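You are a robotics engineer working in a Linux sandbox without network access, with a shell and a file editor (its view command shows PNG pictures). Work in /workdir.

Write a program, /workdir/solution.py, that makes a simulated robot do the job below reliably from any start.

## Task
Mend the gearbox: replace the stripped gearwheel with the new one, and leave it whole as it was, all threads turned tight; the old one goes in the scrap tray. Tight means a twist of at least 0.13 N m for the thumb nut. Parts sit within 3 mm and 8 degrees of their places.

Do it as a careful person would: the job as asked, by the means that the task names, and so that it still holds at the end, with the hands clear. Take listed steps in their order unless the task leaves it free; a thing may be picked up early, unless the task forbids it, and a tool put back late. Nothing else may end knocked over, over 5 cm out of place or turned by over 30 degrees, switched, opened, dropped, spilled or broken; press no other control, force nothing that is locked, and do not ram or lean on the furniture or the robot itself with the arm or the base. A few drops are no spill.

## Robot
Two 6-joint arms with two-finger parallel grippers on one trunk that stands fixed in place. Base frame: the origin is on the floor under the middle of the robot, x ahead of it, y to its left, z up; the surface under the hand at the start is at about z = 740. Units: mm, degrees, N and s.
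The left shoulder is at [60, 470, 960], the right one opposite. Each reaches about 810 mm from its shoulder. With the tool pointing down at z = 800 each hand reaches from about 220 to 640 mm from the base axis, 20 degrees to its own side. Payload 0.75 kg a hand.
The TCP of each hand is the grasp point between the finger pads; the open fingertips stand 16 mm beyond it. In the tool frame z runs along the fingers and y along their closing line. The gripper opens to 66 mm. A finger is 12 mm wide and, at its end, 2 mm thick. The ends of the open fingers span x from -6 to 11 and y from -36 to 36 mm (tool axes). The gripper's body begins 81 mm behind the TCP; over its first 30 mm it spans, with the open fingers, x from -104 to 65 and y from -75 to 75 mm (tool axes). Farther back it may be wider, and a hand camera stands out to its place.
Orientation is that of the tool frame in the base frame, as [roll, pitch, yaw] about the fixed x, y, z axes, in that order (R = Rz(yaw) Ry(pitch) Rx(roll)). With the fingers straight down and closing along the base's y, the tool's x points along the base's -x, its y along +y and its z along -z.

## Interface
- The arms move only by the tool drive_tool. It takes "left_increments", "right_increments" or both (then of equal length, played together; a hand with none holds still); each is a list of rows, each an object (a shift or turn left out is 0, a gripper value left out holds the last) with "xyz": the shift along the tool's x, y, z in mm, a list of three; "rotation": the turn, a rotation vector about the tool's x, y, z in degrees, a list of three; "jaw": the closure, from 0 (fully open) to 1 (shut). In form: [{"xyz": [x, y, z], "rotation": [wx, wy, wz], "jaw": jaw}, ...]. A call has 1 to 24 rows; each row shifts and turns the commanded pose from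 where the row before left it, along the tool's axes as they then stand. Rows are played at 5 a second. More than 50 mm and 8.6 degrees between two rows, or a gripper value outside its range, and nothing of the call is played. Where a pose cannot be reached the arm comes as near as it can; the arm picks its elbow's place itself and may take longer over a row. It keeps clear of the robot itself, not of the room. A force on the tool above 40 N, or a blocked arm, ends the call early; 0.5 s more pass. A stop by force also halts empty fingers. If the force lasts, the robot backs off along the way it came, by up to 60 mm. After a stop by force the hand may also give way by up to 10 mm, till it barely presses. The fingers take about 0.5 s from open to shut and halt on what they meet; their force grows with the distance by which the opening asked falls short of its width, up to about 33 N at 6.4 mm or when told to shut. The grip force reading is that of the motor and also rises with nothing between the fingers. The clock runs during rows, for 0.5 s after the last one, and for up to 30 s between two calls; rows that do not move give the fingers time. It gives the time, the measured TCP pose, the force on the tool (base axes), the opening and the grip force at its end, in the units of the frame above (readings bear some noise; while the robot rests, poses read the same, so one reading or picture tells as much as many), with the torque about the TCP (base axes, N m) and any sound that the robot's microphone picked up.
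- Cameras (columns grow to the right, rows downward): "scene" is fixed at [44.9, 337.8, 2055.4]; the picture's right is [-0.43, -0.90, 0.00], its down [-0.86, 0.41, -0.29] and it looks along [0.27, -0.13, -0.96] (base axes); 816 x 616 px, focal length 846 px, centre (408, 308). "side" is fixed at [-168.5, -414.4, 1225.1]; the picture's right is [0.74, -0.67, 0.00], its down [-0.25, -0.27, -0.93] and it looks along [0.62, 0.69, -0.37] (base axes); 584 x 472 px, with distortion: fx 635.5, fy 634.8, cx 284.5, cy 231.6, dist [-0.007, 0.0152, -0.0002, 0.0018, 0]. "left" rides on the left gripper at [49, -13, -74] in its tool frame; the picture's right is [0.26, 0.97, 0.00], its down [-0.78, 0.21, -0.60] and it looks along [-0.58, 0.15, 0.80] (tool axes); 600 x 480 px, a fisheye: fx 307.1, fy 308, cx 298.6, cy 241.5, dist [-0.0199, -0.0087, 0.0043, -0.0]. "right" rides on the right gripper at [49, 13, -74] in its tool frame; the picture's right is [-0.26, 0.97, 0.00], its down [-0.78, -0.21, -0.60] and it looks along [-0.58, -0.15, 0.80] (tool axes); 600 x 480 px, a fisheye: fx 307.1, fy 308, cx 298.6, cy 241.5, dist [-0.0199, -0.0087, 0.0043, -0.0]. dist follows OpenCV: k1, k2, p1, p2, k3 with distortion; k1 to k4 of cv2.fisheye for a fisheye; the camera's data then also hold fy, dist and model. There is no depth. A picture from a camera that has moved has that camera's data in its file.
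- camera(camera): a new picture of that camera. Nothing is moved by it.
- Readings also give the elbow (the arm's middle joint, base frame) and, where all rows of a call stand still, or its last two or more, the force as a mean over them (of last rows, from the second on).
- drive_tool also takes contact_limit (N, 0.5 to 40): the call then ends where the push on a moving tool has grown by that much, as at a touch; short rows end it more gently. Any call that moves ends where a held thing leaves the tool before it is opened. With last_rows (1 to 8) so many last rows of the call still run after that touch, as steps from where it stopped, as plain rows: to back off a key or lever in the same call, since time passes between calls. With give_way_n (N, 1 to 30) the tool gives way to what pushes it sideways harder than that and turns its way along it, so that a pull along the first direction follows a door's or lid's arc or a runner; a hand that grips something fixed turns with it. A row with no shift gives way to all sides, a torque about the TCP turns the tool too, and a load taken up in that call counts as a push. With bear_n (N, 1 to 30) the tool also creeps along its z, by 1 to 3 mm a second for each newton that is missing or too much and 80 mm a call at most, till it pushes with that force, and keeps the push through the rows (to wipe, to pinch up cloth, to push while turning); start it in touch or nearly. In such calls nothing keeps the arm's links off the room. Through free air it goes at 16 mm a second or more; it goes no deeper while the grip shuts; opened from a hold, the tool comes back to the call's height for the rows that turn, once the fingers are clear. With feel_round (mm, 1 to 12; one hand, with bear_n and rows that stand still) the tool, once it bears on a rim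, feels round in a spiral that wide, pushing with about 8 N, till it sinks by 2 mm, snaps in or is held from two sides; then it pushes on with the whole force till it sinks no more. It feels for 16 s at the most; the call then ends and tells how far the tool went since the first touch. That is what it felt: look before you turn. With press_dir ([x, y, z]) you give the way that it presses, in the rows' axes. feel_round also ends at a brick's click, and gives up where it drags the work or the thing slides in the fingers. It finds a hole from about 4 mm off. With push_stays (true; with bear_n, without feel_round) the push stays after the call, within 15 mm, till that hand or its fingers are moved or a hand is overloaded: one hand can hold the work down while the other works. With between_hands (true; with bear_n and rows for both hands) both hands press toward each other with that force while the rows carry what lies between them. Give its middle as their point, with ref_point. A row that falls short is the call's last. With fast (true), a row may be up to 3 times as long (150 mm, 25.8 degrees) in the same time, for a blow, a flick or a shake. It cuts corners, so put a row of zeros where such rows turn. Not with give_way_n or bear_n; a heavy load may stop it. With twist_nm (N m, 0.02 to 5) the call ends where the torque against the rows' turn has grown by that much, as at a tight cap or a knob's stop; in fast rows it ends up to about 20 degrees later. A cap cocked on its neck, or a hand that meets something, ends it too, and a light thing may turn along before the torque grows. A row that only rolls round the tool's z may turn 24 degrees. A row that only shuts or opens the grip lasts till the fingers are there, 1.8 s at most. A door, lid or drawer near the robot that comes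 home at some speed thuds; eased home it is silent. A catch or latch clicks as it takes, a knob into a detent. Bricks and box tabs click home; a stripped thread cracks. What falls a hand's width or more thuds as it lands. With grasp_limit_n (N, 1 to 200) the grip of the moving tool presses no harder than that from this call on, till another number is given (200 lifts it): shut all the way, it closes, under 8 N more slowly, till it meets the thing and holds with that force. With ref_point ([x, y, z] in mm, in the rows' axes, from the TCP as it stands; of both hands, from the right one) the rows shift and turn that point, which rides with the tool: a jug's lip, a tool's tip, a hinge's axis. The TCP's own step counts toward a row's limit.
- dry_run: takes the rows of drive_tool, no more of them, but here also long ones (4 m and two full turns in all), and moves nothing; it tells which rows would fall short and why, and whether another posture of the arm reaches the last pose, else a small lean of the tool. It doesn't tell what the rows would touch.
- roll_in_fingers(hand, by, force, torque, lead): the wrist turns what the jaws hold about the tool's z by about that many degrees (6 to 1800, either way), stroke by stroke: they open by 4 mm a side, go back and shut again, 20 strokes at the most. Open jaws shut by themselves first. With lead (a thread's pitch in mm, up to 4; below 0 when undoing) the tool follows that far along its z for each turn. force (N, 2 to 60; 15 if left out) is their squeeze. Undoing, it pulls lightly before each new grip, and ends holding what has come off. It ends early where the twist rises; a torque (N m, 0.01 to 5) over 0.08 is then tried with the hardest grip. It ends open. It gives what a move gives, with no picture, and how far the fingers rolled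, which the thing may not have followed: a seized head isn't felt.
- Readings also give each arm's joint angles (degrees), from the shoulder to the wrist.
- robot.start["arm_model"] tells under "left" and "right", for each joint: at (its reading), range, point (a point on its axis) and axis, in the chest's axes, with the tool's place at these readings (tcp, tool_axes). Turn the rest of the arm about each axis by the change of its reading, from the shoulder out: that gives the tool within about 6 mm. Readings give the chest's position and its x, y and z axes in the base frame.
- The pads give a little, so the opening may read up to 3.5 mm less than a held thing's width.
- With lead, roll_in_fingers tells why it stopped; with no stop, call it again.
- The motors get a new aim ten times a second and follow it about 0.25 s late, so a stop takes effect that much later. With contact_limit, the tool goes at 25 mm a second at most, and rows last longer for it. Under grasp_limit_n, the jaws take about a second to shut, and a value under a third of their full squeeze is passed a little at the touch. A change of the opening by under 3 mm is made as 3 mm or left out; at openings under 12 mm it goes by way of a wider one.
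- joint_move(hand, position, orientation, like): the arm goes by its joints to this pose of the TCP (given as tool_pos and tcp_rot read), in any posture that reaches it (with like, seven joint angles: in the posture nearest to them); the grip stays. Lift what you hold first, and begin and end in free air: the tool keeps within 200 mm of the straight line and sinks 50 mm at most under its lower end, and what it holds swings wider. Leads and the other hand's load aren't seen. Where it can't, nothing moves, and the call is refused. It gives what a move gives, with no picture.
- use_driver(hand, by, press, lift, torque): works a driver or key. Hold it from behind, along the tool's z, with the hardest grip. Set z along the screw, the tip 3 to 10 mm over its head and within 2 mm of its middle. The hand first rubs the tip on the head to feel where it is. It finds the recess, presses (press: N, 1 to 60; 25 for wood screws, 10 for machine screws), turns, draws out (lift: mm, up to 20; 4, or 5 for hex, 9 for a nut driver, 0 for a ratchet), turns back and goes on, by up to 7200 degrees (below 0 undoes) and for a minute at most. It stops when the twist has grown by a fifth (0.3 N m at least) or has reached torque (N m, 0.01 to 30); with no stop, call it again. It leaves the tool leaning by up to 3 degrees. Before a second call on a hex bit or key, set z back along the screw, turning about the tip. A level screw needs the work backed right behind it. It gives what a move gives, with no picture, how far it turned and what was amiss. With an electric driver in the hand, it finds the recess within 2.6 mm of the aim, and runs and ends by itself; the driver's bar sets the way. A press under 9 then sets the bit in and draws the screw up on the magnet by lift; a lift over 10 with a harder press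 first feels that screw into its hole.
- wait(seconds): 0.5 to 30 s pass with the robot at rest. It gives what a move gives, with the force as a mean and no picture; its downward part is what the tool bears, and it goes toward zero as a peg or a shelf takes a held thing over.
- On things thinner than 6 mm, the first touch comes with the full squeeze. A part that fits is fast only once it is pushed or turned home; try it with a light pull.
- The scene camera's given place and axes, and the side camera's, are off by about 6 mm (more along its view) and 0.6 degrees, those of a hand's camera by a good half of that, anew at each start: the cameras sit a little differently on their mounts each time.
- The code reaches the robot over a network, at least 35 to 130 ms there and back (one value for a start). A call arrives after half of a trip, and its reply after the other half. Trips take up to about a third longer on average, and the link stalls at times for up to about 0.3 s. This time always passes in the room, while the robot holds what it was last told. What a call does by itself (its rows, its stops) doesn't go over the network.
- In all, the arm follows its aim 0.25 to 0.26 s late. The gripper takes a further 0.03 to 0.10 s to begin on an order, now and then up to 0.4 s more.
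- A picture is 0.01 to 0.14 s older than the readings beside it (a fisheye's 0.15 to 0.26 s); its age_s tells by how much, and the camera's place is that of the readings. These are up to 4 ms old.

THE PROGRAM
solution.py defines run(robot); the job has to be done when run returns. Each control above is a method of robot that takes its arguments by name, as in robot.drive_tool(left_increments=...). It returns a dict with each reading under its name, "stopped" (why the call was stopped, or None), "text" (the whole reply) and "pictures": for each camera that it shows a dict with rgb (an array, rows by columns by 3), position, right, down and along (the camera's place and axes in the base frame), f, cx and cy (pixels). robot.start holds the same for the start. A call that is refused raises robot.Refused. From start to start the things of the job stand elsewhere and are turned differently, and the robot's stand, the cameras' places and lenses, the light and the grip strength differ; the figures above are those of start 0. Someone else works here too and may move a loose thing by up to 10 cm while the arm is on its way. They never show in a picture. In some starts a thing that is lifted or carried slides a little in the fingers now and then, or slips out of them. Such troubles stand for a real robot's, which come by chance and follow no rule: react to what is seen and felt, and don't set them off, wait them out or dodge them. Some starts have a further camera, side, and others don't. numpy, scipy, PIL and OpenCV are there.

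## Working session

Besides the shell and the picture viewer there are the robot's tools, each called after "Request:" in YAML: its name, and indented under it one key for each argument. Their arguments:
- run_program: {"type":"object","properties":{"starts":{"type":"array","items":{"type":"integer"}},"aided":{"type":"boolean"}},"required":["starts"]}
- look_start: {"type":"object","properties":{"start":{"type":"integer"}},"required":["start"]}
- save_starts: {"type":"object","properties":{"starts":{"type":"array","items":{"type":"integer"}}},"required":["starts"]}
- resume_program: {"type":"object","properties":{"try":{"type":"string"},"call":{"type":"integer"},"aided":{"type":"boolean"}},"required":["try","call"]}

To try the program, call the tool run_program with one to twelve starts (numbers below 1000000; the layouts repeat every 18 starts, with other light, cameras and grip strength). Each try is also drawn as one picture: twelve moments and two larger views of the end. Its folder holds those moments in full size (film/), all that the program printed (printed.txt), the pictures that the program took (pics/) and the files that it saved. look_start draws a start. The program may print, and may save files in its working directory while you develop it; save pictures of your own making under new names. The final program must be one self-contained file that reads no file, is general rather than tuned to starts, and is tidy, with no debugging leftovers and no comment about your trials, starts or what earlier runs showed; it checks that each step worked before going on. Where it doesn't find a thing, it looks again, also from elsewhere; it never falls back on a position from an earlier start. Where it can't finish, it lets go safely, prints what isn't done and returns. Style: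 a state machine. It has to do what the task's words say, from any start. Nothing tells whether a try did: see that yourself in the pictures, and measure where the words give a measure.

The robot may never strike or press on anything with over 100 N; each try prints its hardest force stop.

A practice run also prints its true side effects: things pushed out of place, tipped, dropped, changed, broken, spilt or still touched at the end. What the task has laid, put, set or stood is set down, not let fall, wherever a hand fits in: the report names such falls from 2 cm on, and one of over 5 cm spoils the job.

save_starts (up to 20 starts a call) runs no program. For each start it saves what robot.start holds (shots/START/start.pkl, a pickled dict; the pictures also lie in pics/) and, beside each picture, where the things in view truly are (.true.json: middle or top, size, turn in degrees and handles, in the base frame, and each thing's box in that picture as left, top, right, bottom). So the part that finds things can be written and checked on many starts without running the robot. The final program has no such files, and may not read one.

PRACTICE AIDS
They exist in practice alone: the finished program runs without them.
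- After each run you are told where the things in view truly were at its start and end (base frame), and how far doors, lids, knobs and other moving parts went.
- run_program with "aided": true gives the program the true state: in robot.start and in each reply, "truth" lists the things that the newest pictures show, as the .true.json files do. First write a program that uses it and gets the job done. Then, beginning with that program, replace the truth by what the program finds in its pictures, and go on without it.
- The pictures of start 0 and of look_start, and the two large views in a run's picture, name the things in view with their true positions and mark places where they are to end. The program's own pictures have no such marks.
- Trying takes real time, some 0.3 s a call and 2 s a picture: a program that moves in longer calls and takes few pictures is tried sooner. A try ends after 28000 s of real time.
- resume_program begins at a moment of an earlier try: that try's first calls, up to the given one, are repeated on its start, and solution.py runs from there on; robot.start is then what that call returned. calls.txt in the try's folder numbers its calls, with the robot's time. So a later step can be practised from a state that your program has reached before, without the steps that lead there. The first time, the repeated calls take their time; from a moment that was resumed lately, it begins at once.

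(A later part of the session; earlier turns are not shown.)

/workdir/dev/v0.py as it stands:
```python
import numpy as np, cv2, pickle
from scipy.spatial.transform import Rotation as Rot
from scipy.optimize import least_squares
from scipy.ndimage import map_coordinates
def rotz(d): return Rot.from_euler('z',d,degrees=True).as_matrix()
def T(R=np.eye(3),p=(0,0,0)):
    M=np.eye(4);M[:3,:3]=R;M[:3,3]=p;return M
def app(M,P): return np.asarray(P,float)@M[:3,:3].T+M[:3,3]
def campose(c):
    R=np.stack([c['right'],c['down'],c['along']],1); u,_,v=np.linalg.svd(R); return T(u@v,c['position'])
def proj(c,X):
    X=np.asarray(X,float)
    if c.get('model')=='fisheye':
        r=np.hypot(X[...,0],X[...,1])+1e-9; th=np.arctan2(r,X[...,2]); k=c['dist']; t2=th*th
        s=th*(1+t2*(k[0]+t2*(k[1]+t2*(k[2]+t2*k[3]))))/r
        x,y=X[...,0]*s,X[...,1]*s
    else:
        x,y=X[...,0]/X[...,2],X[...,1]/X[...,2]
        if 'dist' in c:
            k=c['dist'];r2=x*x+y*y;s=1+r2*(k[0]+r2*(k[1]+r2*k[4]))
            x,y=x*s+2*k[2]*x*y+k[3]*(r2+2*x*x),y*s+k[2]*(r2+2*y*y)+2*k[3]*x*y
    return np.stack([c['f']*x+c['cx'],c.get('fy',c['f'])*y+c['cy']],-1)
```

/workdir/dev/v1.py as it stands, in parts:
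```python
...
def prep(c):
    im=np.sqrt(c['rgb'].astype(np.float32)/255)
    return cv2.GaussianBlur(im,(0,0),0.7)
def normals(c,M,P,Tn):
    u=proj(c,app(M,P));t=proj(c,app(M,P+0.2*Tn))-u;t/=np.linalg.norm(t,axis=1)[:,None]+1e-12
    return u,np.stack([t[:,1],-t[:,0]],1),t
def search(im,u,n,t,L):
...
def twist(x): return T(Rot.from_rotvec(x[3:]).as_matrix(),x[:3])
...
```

View /tmp/a.png

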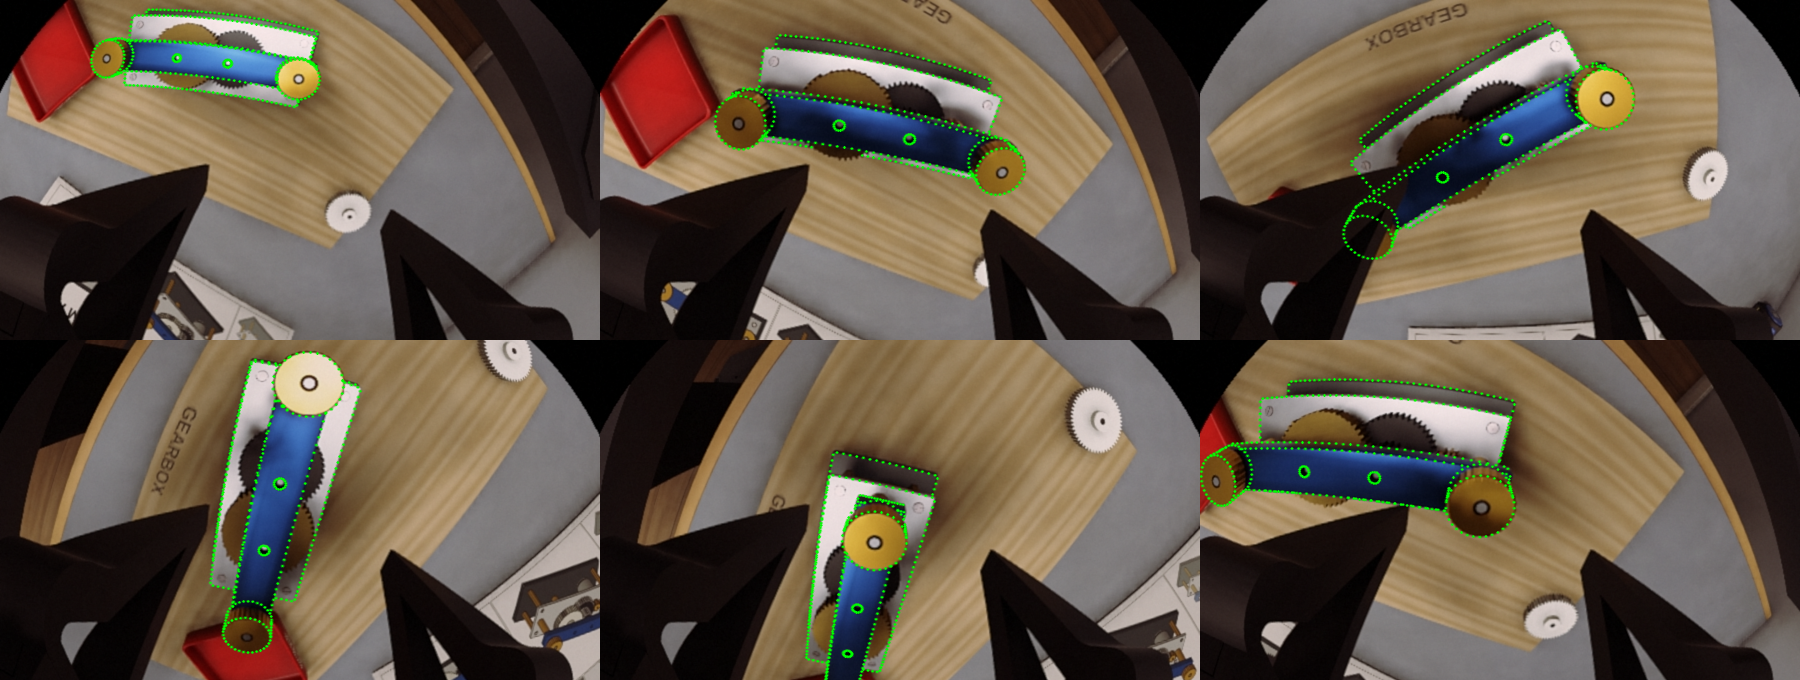

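```bash
cd /workdir/dev && cat > t3.py <<'EOF'
from v1 import *
ims=[]
for i in range(18):
    s=pickle.load(open(f'../shots/{i}/start.pkl','rb'))
    for h in('left','right'):
        c=s['pictures'][h];Tt=T(Rot.from_euler('xyz',s[h+'_tcp_rot'],degrees=True).as_matrix(),s[h+'_tool_pos'])
        X=np.linalg.inv(Tt)@campose(c)
        if i<8: print(i,h,X[:3,3].round(1),X[:3,2].round(3),X[:3,0].round(3),c['f'],c['fy'],c['cx'],c['cy'],c['dist'],c['rgb'].shape)
        if i in(1,2,5,6,8,13): ims.append(cv2.resize((255*(c['rgb']/255.)**.7).astype(np.uint8),(450,360),interpolation=cv2.INTER_AREA))
cv2.imwrite('/tmp/a.png',np.vstack([np.hstack(ims[r*4:r*4+4]) for r in range(3)])[...,::-1])
EOF
python3 t3.py
```

```text
0 left [ 48.6 -13.  -73.7] [-0.577  0.152  0.802] [0.257 0.966 0.002] 307.1 308.0 298.6 241.5 [-0.0199 -0.0087  0.0043 -0.    ] (480, 600, 3)
0 right [ 48.9  12.7 -74.4] [-0.577 -0.153  0.802] [-0.255  0.967  0.001] 307.1 308.0 298.6 241.5 [-0.0199 -0.0087  0.0043 -0.    ] (480, 600, 3)
1 left [ 48.7 -12.7 -73.7] [-0.577  0.154  0.802] [ 0.257  0.966 -0.001] 307.1 308.0 298.6 241.5 [-0.0199 -0.0087  0.0043 -0.    ] (480, 600, 3)
1 right [ 47.9  12.6 -74.2] [-0.577 -0.151  0.802] [-0.255  0.967 -0.001] 307.1 308.0 298.6 241.5 [-0.0199 -0.0087  0.0043 -0.    ] (480, 600, 3)
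2 left [ 48.5 -12.6 -73.9] [-0.576  0.153  0.803] [ 0.256  0.967 -0.001] 307.1 308.0 298.6 241.5 [-0.0199 -0.0087  0.0043 -0.    ] (480, 600, 3)
2 right [ 48.1  13.1 -74.4] [-0.576 -0.154  0.803] [-0.257  0.966  0.001] 307.1 308.0 298.6 241.5 [-0.0199 -0.0087  0.0043 -0.    ] (480, 600, 3)
3 left [ 48.9 -12.8 -73.6] [-0.578  0.152  0.802] [0.254 0.967 0.   ] 307.1 308.0 298.6 241.5 [-0.0199 -0.0087  0.0043 -0.    ] (480, 600, 3)
3 right [ 48.   12.8 -74.2] [-0.577 -0.153  0.802] [-0.256  0.967  0.   ] 307.1 308.0 298.6 241.5 [-0.0199 -0.0087  0.0043 -0.    ] (480, 600, 3)
4 left [ 48.6 -12.9 -74.3] [-0.576  0.153  0.803] [0.257 0.967 0.   ] 307.1 308.0 298.6 241.5 [-0.0199 -0.0087  0.0043 -0.    ] (480, 600, 3)
4 right [ 48.5  13.4 -74.5] [-0.577 -0.154  0.802] [-0.256  0.967  0.002] 307.1 308.0 298.6 241.5 [-0.0199 -0.0087  0.0043 -0.    ] (480, 600, 3)
5 left [ 48.5 -13.  -74. ] [-0.577  0.153  0.802] [0.256 0.967 0.001] 307.1 308.0 298.6 241.5 [-0.0199 -0.0087  0.0043 -0.    ] (480, 600, 3)
5 right [ 48.3  12.6 -74.2] [-0.577 -0.153  0.802] [-0.256  0.967  0.   ] 307.1 308.0 298.6 241.5 [-0.0199 -0.0087  0.0043 -0.    ] (480, 600, 3)
6 left [ 48.2 -12.9 -74.2] [-0.576  0.153  0.803] [0.258 0.966 0.001] 307.1 308.0 298.6 241.5 [-0.0199 -0.0087  0.0043 -0.    ] (480, 600, 3)
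6 right [ 47.8  12.1 -74.3] [-0.577 -0.151  0.803] [-0.254  0.967 -0.   ] 307.1 308.0 298.6 241.5 [-0.0199 -0.0087  0.0043 -0.    ] (480, 600, 3)
7 left [ 48.2 -12.7 -73.8] [-0.575  0.154  0.804] [ 0.257  0.966 -0.002] 307.1 308.0 298.6 241.5 [-0.0199 -0.0087  0.0043 -0.    ] (480, 600, 3)
7 right [ 48.1  13.3 -74.1] [-0.576 -0.152  0.803] [-0.256  0.967 -0.   ] 307.1 308.0 298.6 241.5 [-0.0199 -0.0087  0.0043 -0.    ] (480, 600, 3)
```

View /tmp/a.png

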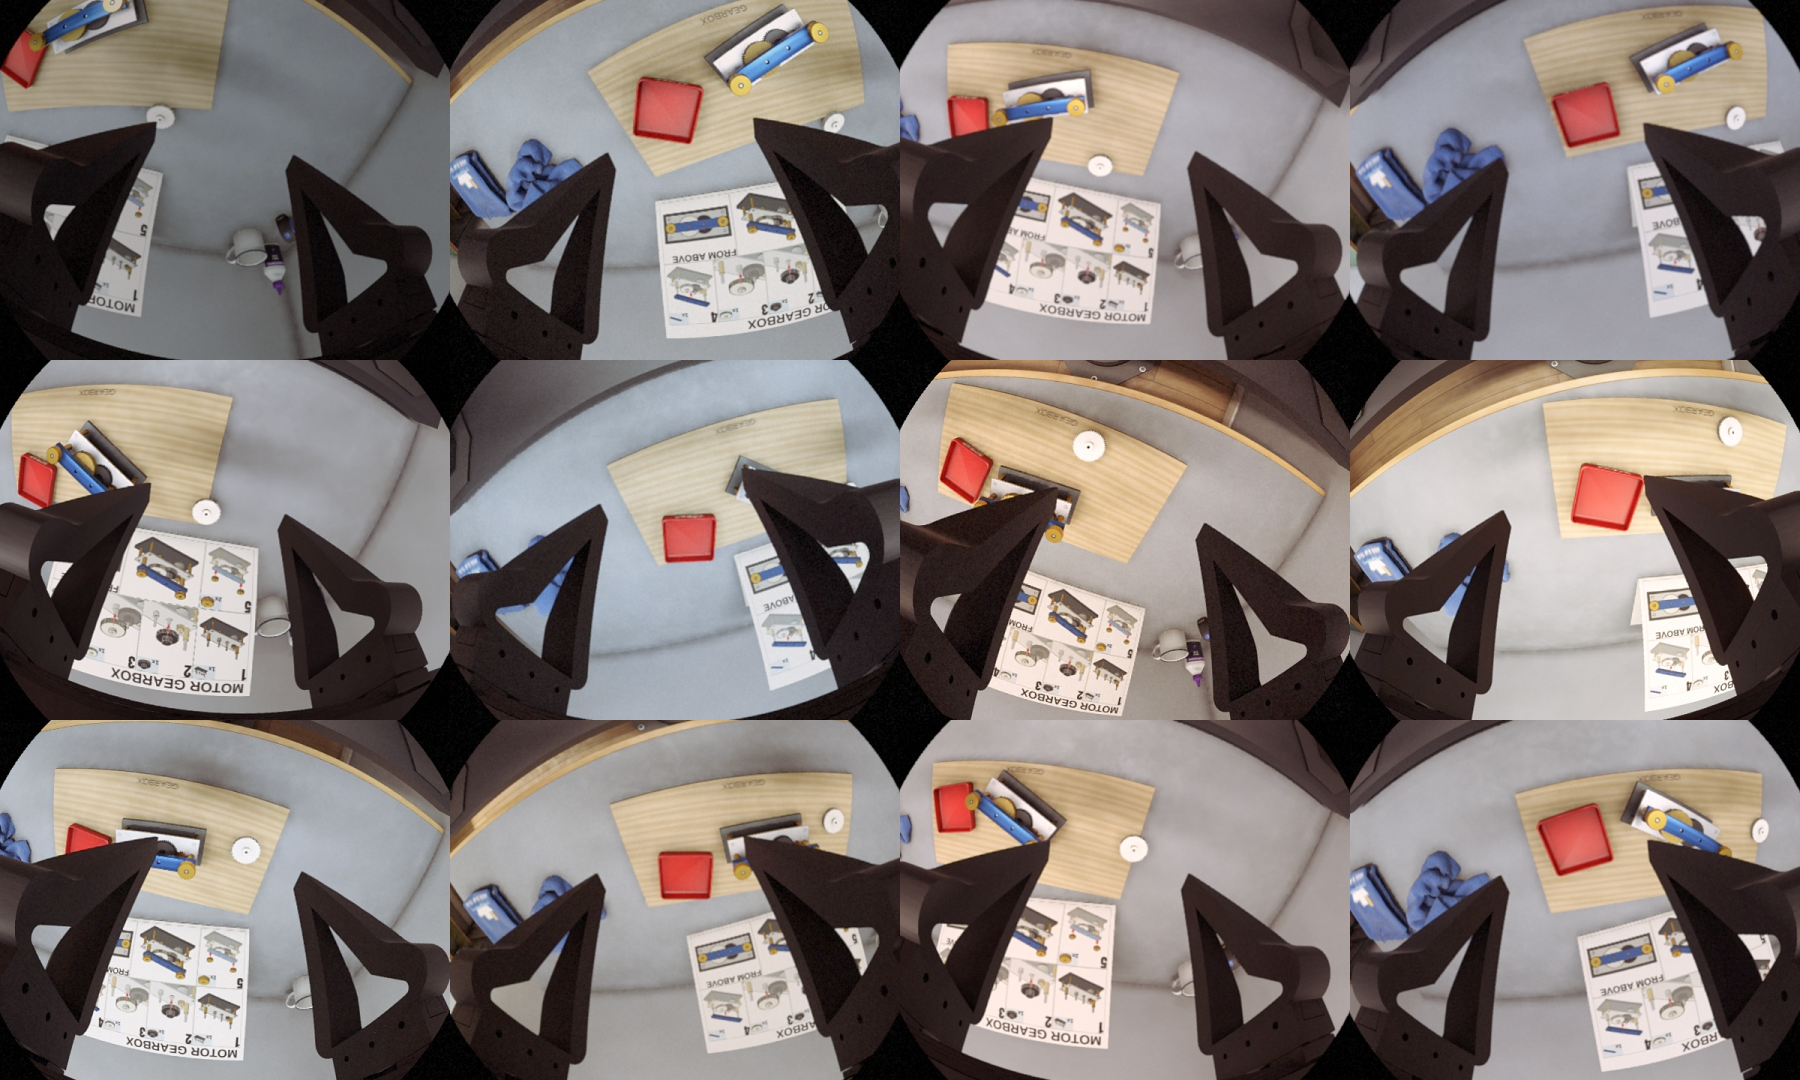

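```bash
cd /workdir && cat > solution.py <<'EOF'
import numpy as np, pickle
def run(robot):
    log=[]
    for j in (0,0.25,0.5,0.75,1,0.6,0):
        r=robot.drive_tool(left_increments=[{'jaw':j}]+[{}]*4,right_increments=[{'jaw':j}]+[{}]*4)
        print(j,r['left_gripper_width'],r['right_gripper_width'],r['left_grip_force'],r['clock'])
        if j==0 and log: break
        for h in('left','right'):
            log.append((h,r,robot.camera(camera=h)['pictures'][h]))
    pickle.dump(log,open('log.pkl','wb'))
EOF
```

```text
(no output)
```

Request:
run_program:
  starts: [6,8,13,2]
  aided: true

```text
start 6: the program ran to its end; ended at 13 s after 19 calls; force stops 0; side effects: none; picture: runs/003_start6/film.png
truly, at the start (base frame, mm): gearbox bed middle [466.0, 35.0, 799.0], turned -96.0 degrees; idler gear middle [467.0, 52.0, 809.0], turned -96.0 degrees; gearwheel middle [356.0, 112.0, 757.0], turned -20.0 degrees; bearing bar middle [466.0, 35.0, 831.0], turned -96.0 degrees; thumb nut middle [472.0, 97.0, 843.0], turned -96.0 degrees; thumb nut middle [459.0, -26.0, 843.0], turned -96.0 degrees; stripped gearwheel middle [464.0, 18.0, 817.0], turned -96.0 degrees; scrap top [442.0, -119.0, 753.0], turned -114.0 degrees; scrap tray middle [442.0, -119.0, 760.0], turned -114.0 degrees; gearbox work board middle [426.0, 32.0, 744.0], turned -98.0 degrees
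truly, at the end (base frame, mm): gearbox bed middle [466.0, 35.0, 799.0], turned -96.0 degrees; idler gear middle [467.0, 52.0, 809.0], turned -96.0 degrees; gearwheel middle [356.0, 112.0, 757.0], turned -20.0 degrees; bearing bar middle [466.0, 35.0, 831.0], turned -96.0 degrees; thumb nut middle [472.0, 97.0, 843.0], turned -96.0 degrees; thumb nut middle [459.0, -26.0, 843.0], turned -96.0 degrees; stripped gearwheel middle [464.0, 18.0, 817.0], turned -96.0 degrees; scrap top [442.0, -119.0, 753.0], turned -114.0 degrees; scrap tray middle [442.0, -119.0, 760.0], turned -114.0 degrees; gearbox work board middle [426.0, 32.0, 744.0], turned -98.0 degrees
0 65.9 65.9 0.0 1.6
0.25 50.0 50.0 0.1 3.5
0.5 33.0 33.0 0.1 5.4
0.75 16.9 16.9 0.0 7.2
1 0.0 0.0 22.9 9.1
0.6 26.0 26.0 0.0 11.0
0 65.9 65.9 0.0 12.9

start 8: the program ran to its end; ended at 14 s after 19 calls; force stops 0; side effects: none; picture: runs/003_start8/film.png
truly, at the start (base frame, mm): gearbox bed middle [427.0, 67.0, 799.0], turned -89.0 degrees; idler gear middle [427.0, 84.0, 809.0], turned -89.0 degrees; gearwheel middle [412.0, 219.0, 757.0], turned -49.0 degrees; bearing bar middle [427.0, 67.0, 831.0], turned -89.0 degrees; thumb nut middle [426.0, 129.0, 843.0], turned -89.0 degrees; thumb nut middle [429.0, 5.0, 843.0], turned -89.0 degrees; stripped gearwheel middle [428.0, 50.0, 817.0], turned -89.0 degrees; scrap top [472.0, -93.0, 753.0], turned 166.0 degrees; gearbox work board middle [430.0, 40.0, 744.0], turned -92.0 degrees; scrap tray middle [472.0, -93.0, 760.0], turned 166.0 degrees
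truly, at the end (base frame, mm): gearbox bed middle [427.0, 67.0, 799.0], turned -89.0 degrees; idler gear middle [427.0, 84.0, 809.0], turned -89.0 degrees; gearwheel middle [412.0, 219.0, 757.0], turned -49.0 degrees; bearing bar middle [427.0, 67.0, 831.0], turned -89.0 degrees; thumb nut middle [426.0, 129.0, 843.0], turned -89.0 degrees; thumb nut middle [429.0, 5.0, 843.0], turned -89.0 degrees; stripped gearwheel middle [428.0, 50.0, 817.0], turned -89.0 degrees; scrap top [472.0, -93.0, 753.0], turned 166.0 degrees; gearbox work board middle [430.0, 40.0, 744.0], turned -92.0 degrees; scrap tray middle [472.0, -93.0, 760.0], turned 166.0 degrees
0 65.9 65.9 0.1 1.6
0.25 50.0 50.0 0.0 3.7
0.5 33.0 33.0 0.2 6.0
0.75 16.0 16.9 0.1 8.0
1 0.0 0.0 19.1 10.1
0.6 26.0 26.0 0.1 12.2
0 65.9 65.9 0.2 14.2

start 13: the program ran to its end; ended at 15 s after 19 calls; force stops 0; side effects: none; picture: runs/003_start13/film.png
truly, at the start (base frame, mm): gearbox bed middle [386.0, -8.0, 799.0], turned -121.0 degrees; idler gear middle [395.0, 7.0, 809.0], turned -121.0 degrees; gearwheel middle [422.0, 205.0, 757.0], turned 141.0 degrees; bearing bar middle [386.0, -8.0, 831.0], turned -121.0 degrees; thumb nut middle [418.0, 46.0, 843.0], turned -121.0 degrees; thumb nut middle [354.0, -61.0, 843.0], turned -121.0 degrees; stripped gearwheel middle [377.0, -22.0, 817.0], turned -121.0 degrees; scrap top [395.0, -168.0, 753.0], turned 6.0 degrees; scrap tray middle [395.0, -168.0, 760.0], turned 6.0 degrees; gearbox work board middle [421.0, -19.0, 744.0], turned -91.0 degrees; blue club t-shirt middle [464.0, -465.0, 775.0], its own corners (two of the hem, then the upper outer ends) [[488.0, -525.0, 741.0], [441.0, -474.0, 741.0], [475.0, -359.0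, 741.0], [503.0, -440.0, 741.0]], the middle of its top edge [486.0, -449.0, 817.0], 17% lying open; gearbox leaflet middle [684.0, 8.0, 873.0], turned -83.0 degrees
truly, at the end (base frame, mm): gearbox bed middle [386.0, -8.0, 799.0], turned -121.0 degrees; idler gear middle [395.0, 7.0, 809.0], turned -121.0 degrees; gearwheel middle [422.0, 205.0, 757.0], turned 141.0 degrees; bearing bar middle [386.0, -8.0, 831.0], turned -121.0 degrees; thumb nut middle [418.0, 46.0, 843.0], turned -121.0 degrees; thumb nut middle [354.0, -61.0, 843.0], turned -121.0 degrees; stripped gearwheel middle [377.0, -22.0, 817.0], turned -121.0 degrees; scrap top [395.0, -168.0, 753.0], turned 6.0 degrees; scrap tray middle [395.0, -168.0, 760.0], turned 6.0 degrees; gearbox work board middle [421.0, -19.0, 744.0], turned -91.0 degrees; blue club t-shirt middle [464.0, -465.0, 775.0], its own corners (two of the hem, then the upper outer ends) [[488.0, -525.0, 741.0], [441.0, -474.0, 741.0], [475.0, -359.0, 741.0], [503.0, -440.0, 741.0]], the middle of its top edge [486.0, -449.0, 817.0], 17% lying open; gearbox leaflet middle [684.0, 8.0, 873.0], turned -83.0 degrees
0 66.0 66.0 0.1 1.7
0.25 49.9 49.9 0.1 4.0
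0.5 33.0 33.0 0.1 6.2
0.75 16.9 16.1 0.0 8.3
1 0.0 0.0 25.9 10.6
0.6 26.0 26.0 0.0 12.9
0 66.0 66.0 0.2 15.4

start 2: the program ran to its end; ended at 14 s after 19 calls; force stops 0; side effects: none; picture: runs/003_start2/film.png
truly, at the start (base frame, mm): gearbox bed middle [351.0, 24.0, 799.0], turned -75.0 degrees; idler gear middle [346.0, 41.0, 809.0], turned -75.0 degrees; gearwheel middle [490.0, 141.0, 757.0], turned -158.0 degrees; bearing bar middle [351.0, 24.0, 831.0], turned -75.0 degrees; thumb nut middle [334.0, 84.0, 843.0], turned -75.0 degrees; thumb nut middle [367.0, -35.0, 843.0], turned -75.0 degrees; stripped gearwheel middle [355.0, 8.0, 817.0], turned -75.0 degrees; scrap top [417.0, -156.0, 753.0], turned -91.0 degrees; scrap tray middle [417.0, -156.0, 760.0], turned -91.0 degrees; gearbox work board middle [381.0, 13.0, 744.0], turned -91.0 degrees
truly, at the end (base frame, mm): gearbox bed middle [351.0, 24.0, 799.0], turned -75.0 degrees; idler gear middle [346.0, 41.0, 809.0], turned -75.0 degrees; gearwheel middle [490.0, 141.0, 757.0], turned -158.0 degrees; bearing bar middle [351.0, 24.0, 831.0], turned -75.0 degrees; thumb nut middle [334.0, 84.0, 843.0], turned -75.0 degrees; thumb nut middle [367.0, -35.0, 843.0], turned -75.0 degrees; stripped gearwheel middle [355.0, 8.0, 817.0], turned -75.0 degrees; scrap top [417.0, -156.0, 753.0], turned -91.0 degrees; scrap tray middle [417.0, -156.0, 760.0], turned -91.0 degrees; gearbox work board middle [381.0, 13.0, 744.0], turned -91.0 degrees
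0 65.9 65.9 0.0 1.6
0.25 50.0 50.0 0.0 3.7
0.5 33.0 33.0 0.1 5.8
0.75 16.9 16.9 0.0 7.9
1 0.0 0.0 23.3 10.0
0.6 26.0 26.0 0.1 12.1
0 65.9 65.9 0.1 14.2
```

```bash
cd /workdir/dev && cat > t4.py <<'EOF'
from v1 import *
log=pickle.load(open('../runs/003_start13/log.pkl','rb'))
ims=[]
for k in (0,4,8,10):
    h,r,c=log[k]
    im=(255*np.clip(c['rgb']/160.,0,1)**.5).astype(np.uint8)
    im=cv2.resize(im[130:480],None,fx=1.5,fy=1.5,interpolation=cv2.INTER_CUBIC)
    ims.append(im)
cv2.imwrite('/tmp/a.png',np.vstack([np.hstack(ims[r*2:r*2+2]) for r in range(2)])[...,::-1])
EOF
python3 t4.py
```

```text
(no output)
```

View /tmp/a.png

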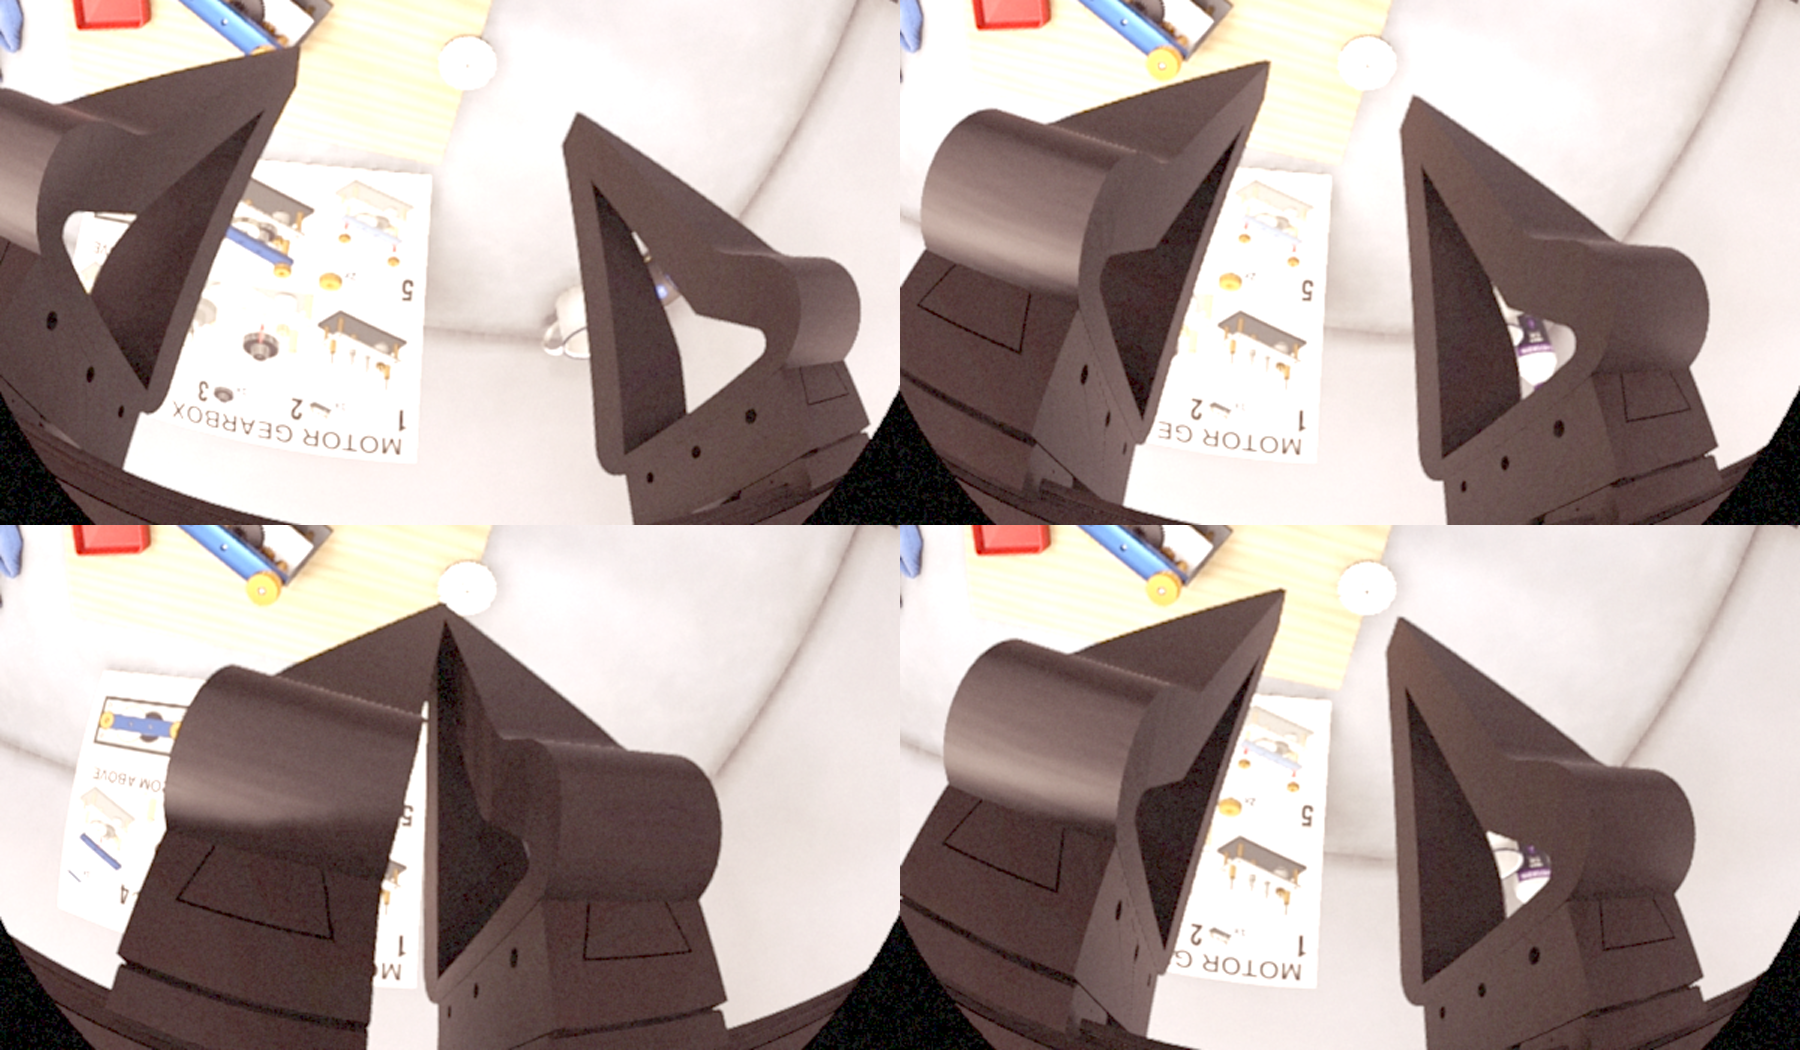

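```bash
cd /workdir/dev && cat > t5.py <<'EOF'
from v1 import *
import glob
def nominal(h):
    s=1 if h=='left' else -1
    al=np.array([-0.5765,0.153*s,0.8025]);r=np.array([0.2565*s,0.9665,0]);al/=np.linalg.norm(al);r-=al*(r@al);r/=np.linalg.norm(r)
    return T(np.stack([r,np.cross(al,r),al],1),(48.3,-12.85*s,-74.05))
log=pickle.load(open('../runs/003_start13/log.pkl','rb'));c=log[0][2]
obs={'A':[(66,-1,199.3,160.7),(66,1,385.3,205.3),(33,-1,246,171.3),(33,1,343.3,194)],'B':[(66,-1,197.3,186),(66,1,375.3,228),(33,-1,244,195.3),(33,1,333.3,217.3)],
'C':[(66,-1,105,402),(66,1,398.7,436.7),(33,-1,162,423),(33,1,346.7,440)],'D':[(66,-1,41,198.7),(66,1,516.7,296.7),(33,-1,101,212.7),(33,1,476.7,290)]}
def fp(p,w,s): p=np.asarray(p,float);return p*[1,s,1]+[0,s*w/2,0]
X0=nominal('left')
def f(x):
    Xi=np.linalg.inv(T(X0[:3,:3],X0[:3,3]+[0,x[12],0]));r=[]
    for i,k in enumerate('ABCD'):
        for w,s,u,v in obs[k]: r+=list(proj(c,app(Xi,fp(x[3*i:3*i+3],w,s)))-[u,v])
    return np.array(r)
s=least_squares(f,[6,0,16,-6,0,16,-15,0,-50,15,20,-20,0]);print(s.x.round(1),s.fun.round(1))
V=s.x[:12].reshape(4,3)
# groups
groups=[]
for d in sorted(glob.glob('../runs/003_*')):
    log=pickle.load(open(d+'/log.pkl','rb'))
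    for h in('left','right'): groups.append((h,[(r[h+'_gripper_width'],c) for hh,r,c in log if hh==h and r[h+'_gripper_width']>20]))
for i in range(18):
    if i in(6,8,13,2): continue
    s=pickle.load(open(f'../shots/{i}/start.pkl','rb'))
    for h in('left','right'): groups.append((h,[(s[h+'_gripper_width'],s['pictures'][h])]))
V=np.array([V[0],V[1],V[1],V[2],V[0],V[3]])
def fs(V,w):
    P=[];Tn=[]
    for s in(-1,1):
        for (a,b,n,t0,t1) in((0,1,8,.15,.85),(2,3,24,.04,.92),(4,5,20,.05,.85)):
            A,B=fp(V[a],w,s),fp(V[b],w,s);t=np.linspace(t0,t1,n);P.append(A+t[:,None]*(B-A));Tn.append(np.tile((B-A)/np.linalg.norm(B-A),(n,1)))
    return np.vstack(P),np.vstack(Tn)
off=np.zeros((len(groups),6));sig=np.array([2.5]*3+[np.radians(.3)]*3)
def XM(h,o): return np.linalg.inv(twist(np.r_[o[:3],0,0,0])@nominal(h)@twist(np.r_[0,0,0,o[3:]]))
def srch(c,u,n,t,L):
    im=np.minimum(prep(c).max(2),0.6)[...,None].repeat(3,2);return search(im,u,n,t,L)
from scipy.sparse import lil_matrix
V0=V.copy()
for L in(16,12,6,3,2,2):
    O=[]
    for gi,(h,ims) in enumerate(groups):
        for w,c in ims:
            P,Tn=fs(V,w);u,n,t=normals(c,XM(h,off[gi]),P,Tn);d,g=srch(c,u,n,t,L);O.append((gi,h,w,c,u+d[:,None]*n,n,np.clip(g/.08,0,1)))
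    def f(x):
        Vv=x[:18].reshape(6,3);o=x[18:].reshape(-1,6)
        r=[((proj(c,app(XM(h,o[gi]),fs(Vv,w)[0]))-q)*n).sum(1)*g for gi,h,w,c,q,n,g in O]
        return np.concatenate(r+[(o/sig).ravel()*.3,(Vv-V0).ravel()*(.05 if L<7 else 20)])
    N=len(O[0][4]);sp=lil_matrix((N*len(O)+off.size+18,18+off.size))
    for j,o in enumerate(O): sp[j*N:j*N+N,:18]=1;sp[j*N:j*N+N,18+6*o[0]:24+6*o[0]]=1
    for j in range(off.size): sp[N*len(O)+j,18+j]=1
    for j in range(18): sp[N*len(O)+off.size+j,j]=1
    s=least_squares(f,np.r_[V.ravel(),off.ravel()],jac_sparsity=sp,loss='soft_l1',f_scale=.5,max_nfev=25,x_scale='jac')
    V=s.x[:18].reshape(6,3);off=s.x[18:].reshape(-1,6);print(L,np.median(abs(s.fun)),s.fun.std())
print(V.round(2));o=off*[1,1,1,57.3,57.3,57.3];print(o[:12].round(2));print(o.mean(0).round(2),o.std(0).round(2))
pickle.dump((V,off),open('fing.pkl','wb'))
EOF
time python3 t5.py
```

```text
[  5.    0.4  19.2  -3.3  -0.6  16.7 -31.4   8.3 -50.6  15.6  23.  -32.5
   2.5] [-0.5  0.6  0.2 -0.1  0.1 -0.4 -0.4 -0.3 -0.1  0.7  0.4 -1.1 -0.3  1.
 -0.  -0.7  1.  -1.2 -0.1  3.9  1.3 -4.2  1.1  2.6  0.1 -0.4  0.6  0.9
 -0.2 -0.4 -0.9  0. ]
16 0.395722531298052 2.32437415867758
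12 0.1725384676793347 1.2448441466832578
6 0.14235925088208212 0.5521135134233877
3 0.10832738290632904 0.45781213566205553
2 0.13488534185010237 0.34634154550682483
2 0.12455715287208471 0.36281193817107255
[[-20.53   1.34  12.06]
 [ 13.08   2.23  18.56]
 [ -1.17   0.66   6.81]
 [-19.9    5.69 -40.88]
 [  5.77  -7.55  29.81]
 [ 12.86   7.8   -3.79]]
[[ 3.5   2.73 -4.72 -0.16  0.2   0.34]
 [ 0.23 -0.9   0.75  0.   -0.25 -0.35]
 [ 0.28  0.5  -2.51 -0.1   0.51  0.58]
 [ 1.91  0.87 -1.26  0.08 -0.35 -0.54]
 [ 2.91 -3.12  3.59 -0.82  0.35  0.22]
 [-0.2  -0.2  -4.56  0.22 -0.53 -0.01]
 [-1.09 -2.21 -1.81 -0.03  0.64  0.68]
 [-1.75  0.35  0.08  0.36 -0.34  0.  ]
 [ 5.49 -1.39 -5.62 -0.63  0.61 -0.07]
 [-1.42 -0.9   5.12  0.39  1.38 -1.4 ]
 [ 4.08 -0.69 -7.   -0.08  0.34  0.11]
 [ 0.03 -5.49 -0.48  0.44  0.35 -0.29]]
[ 0.06  0.08 -0.71 -0.11  0.02  0.05] [2.74 2.4  3.95 0.34 0.72 0.62]
real	1m26.791s
user	1m26.378s
sys	0m0.536s
```

```bash
cd /workdir/dev && python3 - <<'EOF'
s=open('t5.py').read()
s=s.replace("V=np.array([V[0],V[1],V[1],V[2],V[0],V[3]])","V=np.array([V[0],V[1],V[1],V[2],V[0],V[3]],float);V[3]=V[2]+(V[3]-V[2])*.85;PIN=np.full((6,3),.03);PIN[:2,0]=30;PIN[2:,2]=30")
s=s.replace("(Vv-V0).ravel()*(.05 if L<7 else 20)","((Vv-V0)*(PIN if L<7 else 20)).ravel()")
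s+='''
ims=[]
for gi in (0,5,9,20):
    h,l=groups[gi];w,c=l[-1];im=(255*np.clip(c['rgb']/200.,0,1)**.6).astype(np.uint8)[130:330,100:500];im=cv2.resize(im,None,fx=2,fy=2,interpolation=cv2.INTER_CUBIC)
    for u in proj(c,app(XM(h,off[gi]),fs(V,w)[0])): cv2.circle(im,tuple(np.round(((u-[100,130]+.5)*2-.5)*8).astype(int)),8,(0,255,0),-1,cv2.LINE_AA,3)
    ims.append(im)
cv2.imwrite('/tmp/a.png',np.vstack([np.hstack(ims[r*2:r*2+2]) for r in range(2)])[...,::-1])
'''
open('t5.py','w').write(s)
EOF
time python3 t5.py
```

```text
[  5.    0.4  19.2  -3.3  -0.6  16.7 -31.4   8.3 -50.6  15.6  23.  -32.5
   2.5] [-0.5  0.6  0.2 -0.1  0.1 -0.4 -0.4 -0.3 -0.1  0.7  0.4 -1.1 -0.3  1.
 -0.  -0.7  1.  -1.2 -0.1  3.9  1.3 -4.2  1.1  2.6  0.1 -0.4  0.6  0.9
 -0.2 -0.4 -0.9  0. ]
16 0.24430414070744083 2.1907052578074033
12 0.17272230542326467 1.2482767914387867
6 0.1531276884369029 0.5860360255288735
3 0.14920275722305215 0.3929267957802827
2 0.1415096190764203 0.3498895935171976
2 0.14101849343786754 0.3452916170340001
[[  4.96   0.3   16.32]
 [ -3.34   0.31  15.9 ]
 [ -1.76   0.22  16.72]
 [-22.4    5.78 -40.47]
 [  6.99   0.41  19.2 ]
 [ 17.56  22.61 -32.48]]
[[ 3.04  2.91 -3.22 -0.02 -0.19  0.16]
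 [-0.15 -0.8   2.26  0.05  0.06 -0.12]
 [-0.16  0.5  -1.03 -0.01  0.17  0.37]
 [ 1.45  0.98  0.15  0.2  -0.05 -0.24]
 [ 2.09 -2.76  3.88 -0.09 -0.24 -0.14]
 [-0.63 -0.23 -2.7   0.19 -0.22  0.07]
 [-1.64 -1.91 -0.77  0.26  0.08  0.35]
 [-2.04  0.14  1.7   0.36  0.16  0.2 ]
 [ 4.9  -0.89 -4.16 -0.41  0.06 -0.3 ]
 [-1.41  0.71  4.53  0.42  1.27 -0.84]
 [ 3.48 -0.34 -5.48  0.07 -0.08 -0.04]
 [ 0.08 -4.27  0.21  0.22  0.23  0.06]]
[-0.11  0.56 -0.19  0.03 -0.12  0.15] [2.52 3.11 3.75 0.37 1.75 0.56]
real	1m16.844s
user	1m16.196s
sys	0m0.700s
```

View /tmp/a.png

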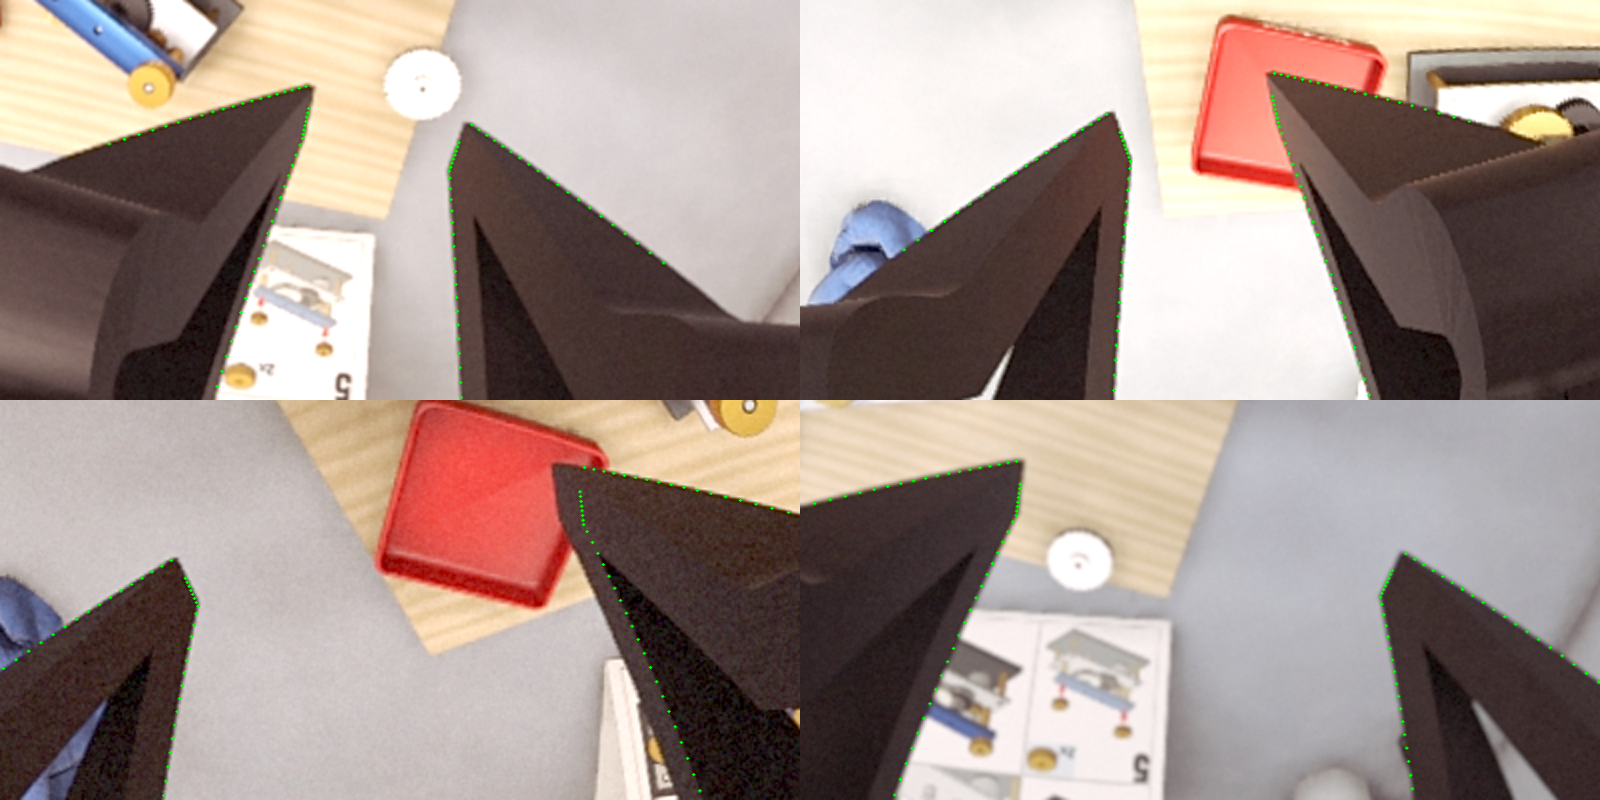

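```bash
cd /workdir/dev && cat > k0.py <<'EOF'
from v0 import *
IDX=[0,1,3,4,5,6]
def pose(r,h): return T(Rot.from_euler('xyz',r[h+'_tcp_rot'],degrees=True).as_matrix(),r[h+'_tool_pos'])
def down(yaw): return rotz(yaw)@np.diag([-1.,1,-1])
def diff(A,B): return np.r_[B[:3,3]-A[:3,3],Rot.from_matrix(B[:3,:3]@A[:3,:3].T).as_rotvec(degrees=True)]
class Kin:
    def __init__(s,start,h):
        m=start['arm_model'][h];C=T(np.array(start['chest axes']).T,start['chest position'])
        C=T(np.eye(3),np.round(start['chest position']))
        s.at=np.array(m['at'])[IDX];s.pt=app(C,np.array(m['point'])[IDX]);s.ax=np.array(m['axis'])[IDX];s.ax/=np.linalg.norm(s.ax,axis=1)[:,None]
        s.tool=C@T(Rot.from_matrix(np.array(m['tool_axes']).T).as_matrix(),m['tcp'])
    def fk(s,q,jac=False):
        M=np.eye(4);A=[];P=[]
        for i in range(6):
            A.append(M[:3,:3]@s.ax[i]);P.append(app(M,s.pt[i]))
            R=Rot.from_rotvec(s.ax[i]*(q[i]-s.at[i]),degrees=True).as_matrix();M=M@T(R,s.pt[i]-R@s.pt[i])
        M=M@s.tool
        if not jac: return M
        A=np.array(A);return M,np.vstack([np.cross(A,M[:3,3]-np.array(P)).T*np.pi/180,A.T])
    def ik(s,M,q):
        q=np.array(q,float)
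        for _ in range(40):
            F,J=s.fk(q,True);e=diff(F,M)
            if abs(e).max()<1e-3:break
            d=np.linalg.solve(J.T@J+1e-3*np.eye(6),J.T@e);q+=d*min(1,15/abs(d).max())
        return q
def rows(A,B,step=30,ang=8):
    rv=Rot.from_matrix(A[:3,:3].T@B[:3,:3]).as_rotvec(degrees=True);d=B[:3,3]-A[:3,3]
    n=int(max(1,np.ceil(np.linalg.norm(d)/step),np.ceil(np.linalg.norm(rv)/ang)))
    out=[];R=A[:3,:3]
    for i in range(n):
        out.append({'xyz':(R.T@d/n).tolist(),'rotation':(rv/n).tolist()});R=R@Rot.from_rotvec(rv/n,degrees=True).as_matrix()
    return out
EOF
cat > ../solution.py <<'EOF'
import sys;sys.path.insert(0,'/workdir/dev')
from k0 import *
def run(robot):
    s=robot.start;log=[]
    for h,p in(('left',(400,110,900)),('right',(400,-30,900))):
        K=Kin(s,h);cmd=pose(s,h)
        def go(M,tag):
            nonlocal cmd
            r=robot.drive_tool(**{h+'_increments':rows(cmd,M)+[{}]*2});cmd=M
            log.append((h,tag,M,{k:v for k,v in r.items() if k not in('truth','pictures')}))
        home=cmd
        go(T(down(0),p),'go')
        q0=K.ik(cmd,K.at)
        for k in [.5,1,1.5,2,2.2,2.4,2.6,2.8,2.4,2,1.6,1.4,1.2,1,.8,.6,.4,.2,0,-.5,-1,-2,0,2,0,-2]:
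            go(K.fk(q0+k*np.array([1,1,-1,1,1,1])),k)
        go(T(down(0),(350,300 if h=='left' else -300,1000)),'go')
    pickle.dump((s['arm_model'],s['chest axes'],s['chest position'],log),open('log.pkl','wb'))
EOF
cat > t6.py <<'EOF'
from k0 import *
import sys
am,ca,cp,log=pickle.load(open(sys.argv[1]+'/log.pkl','rb'))
np.set_printoptions(precision=2,suppress=True,linewidth=200,floatmode='fixed',sign=' ')
for h,tag,M,r in log:
    K=Kin({'arm_model':am,'chest axes':ca,'chest position':cp},h)
    q=np.array(r[h+'_joint angles'])[IDX];qm=K.ik(pose(r,h),q);qc=K.ik(M,q);J=K.fk(qm,True)[1]
    tau=J[:3].T@np.array(r[h+'_mean force'])*57.3/1000+J[3:].T@np.array(r[h+'_moment'])
    print(h[0],'%4s'%tag,qc-qm,tau,'%.2f'%abs(qm-q).max())
EOF
```

```text
(no output)
```

Request:
run_program:
  starts: [3]

```text
start 3: the program ran to its end; ended at 70 s after 56 calls; force stops 0; side effects: none; picture: runs/004_start3/film.png
truly, at the start (base frame, mm): gearbox bed middle [337.0, 58.0, 799.0], turned -82.0 degrees; idler gear middle [335.0, 75.0, 809.0], turned -82.0 degrees; gearwheel middle [460.0, 145.0, 757.0], turned 149.0 degrees; bearing bar middle [337.0, 58.0, 831.0], turned -82.0 degrees; thumb nut middle [329.0, 120.0, 843.0], turned -82.0 degrees; thumb nut middle [346.0, -3.0, 843.0], turned -82.0 degrees; stripped gearwheel middle [340.0, 42.0, 817.0], turned -82.0 degrees; scrap top [417.0, -159.0, 753.0], turned 156.0 degrees; scrap tray middle [417.0, -159.0, 760.0], turned 156.0 degrees; gearbox work board middle [391.0, -10.0, 744.0], turned -82.0 degrees; gearbox leaflet middle [702.0, 39.0, 873.0], turned -95.0 degrees
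truly, at the end (base frame, mm): gearbox bed middle [337.0, 58.0, 799.0], turned -82.0 degrees; idler gear middle [335.0, 75.0, 809.0], turned -82.0 degrees; gearwheel middle [460.0, 145.0, 757.0], turned 149.0 degrees; bearing bar middle [337.0, 58.0, 831.0], turned -82.0 degrees; thumb nut middle [329.0, 120.0, 843.0], turned -82.0 degrees; thumb nut middle [346.0, -3.0, 843.0], turned -82.0 degrees; stripped gearwheel middle [340.0, 42.0, 817.0], turned -82.0 degrees; scrap top [417.0, -159.0, 753.0], turned 156.0 degrees; scrap tray middle [417.0, -159.0, 760.0], turned 156.0 degrees; blue club t-shirt middle [464.0, -465.0, 775.0], its own corners (two of the hem, then the upper outer ends) [[488.0, -525.0, 741.0], [441.0, -474.0, 741.0], [475.0, -359.0, 741.0], [503.0, -440.0, 741.0]], the middle of its top edge [486.0, -449.0, 817.0], 17% lying open; gearbox work board middle [391.0, -10.0, 744.0], turned -82.0 degrees
```

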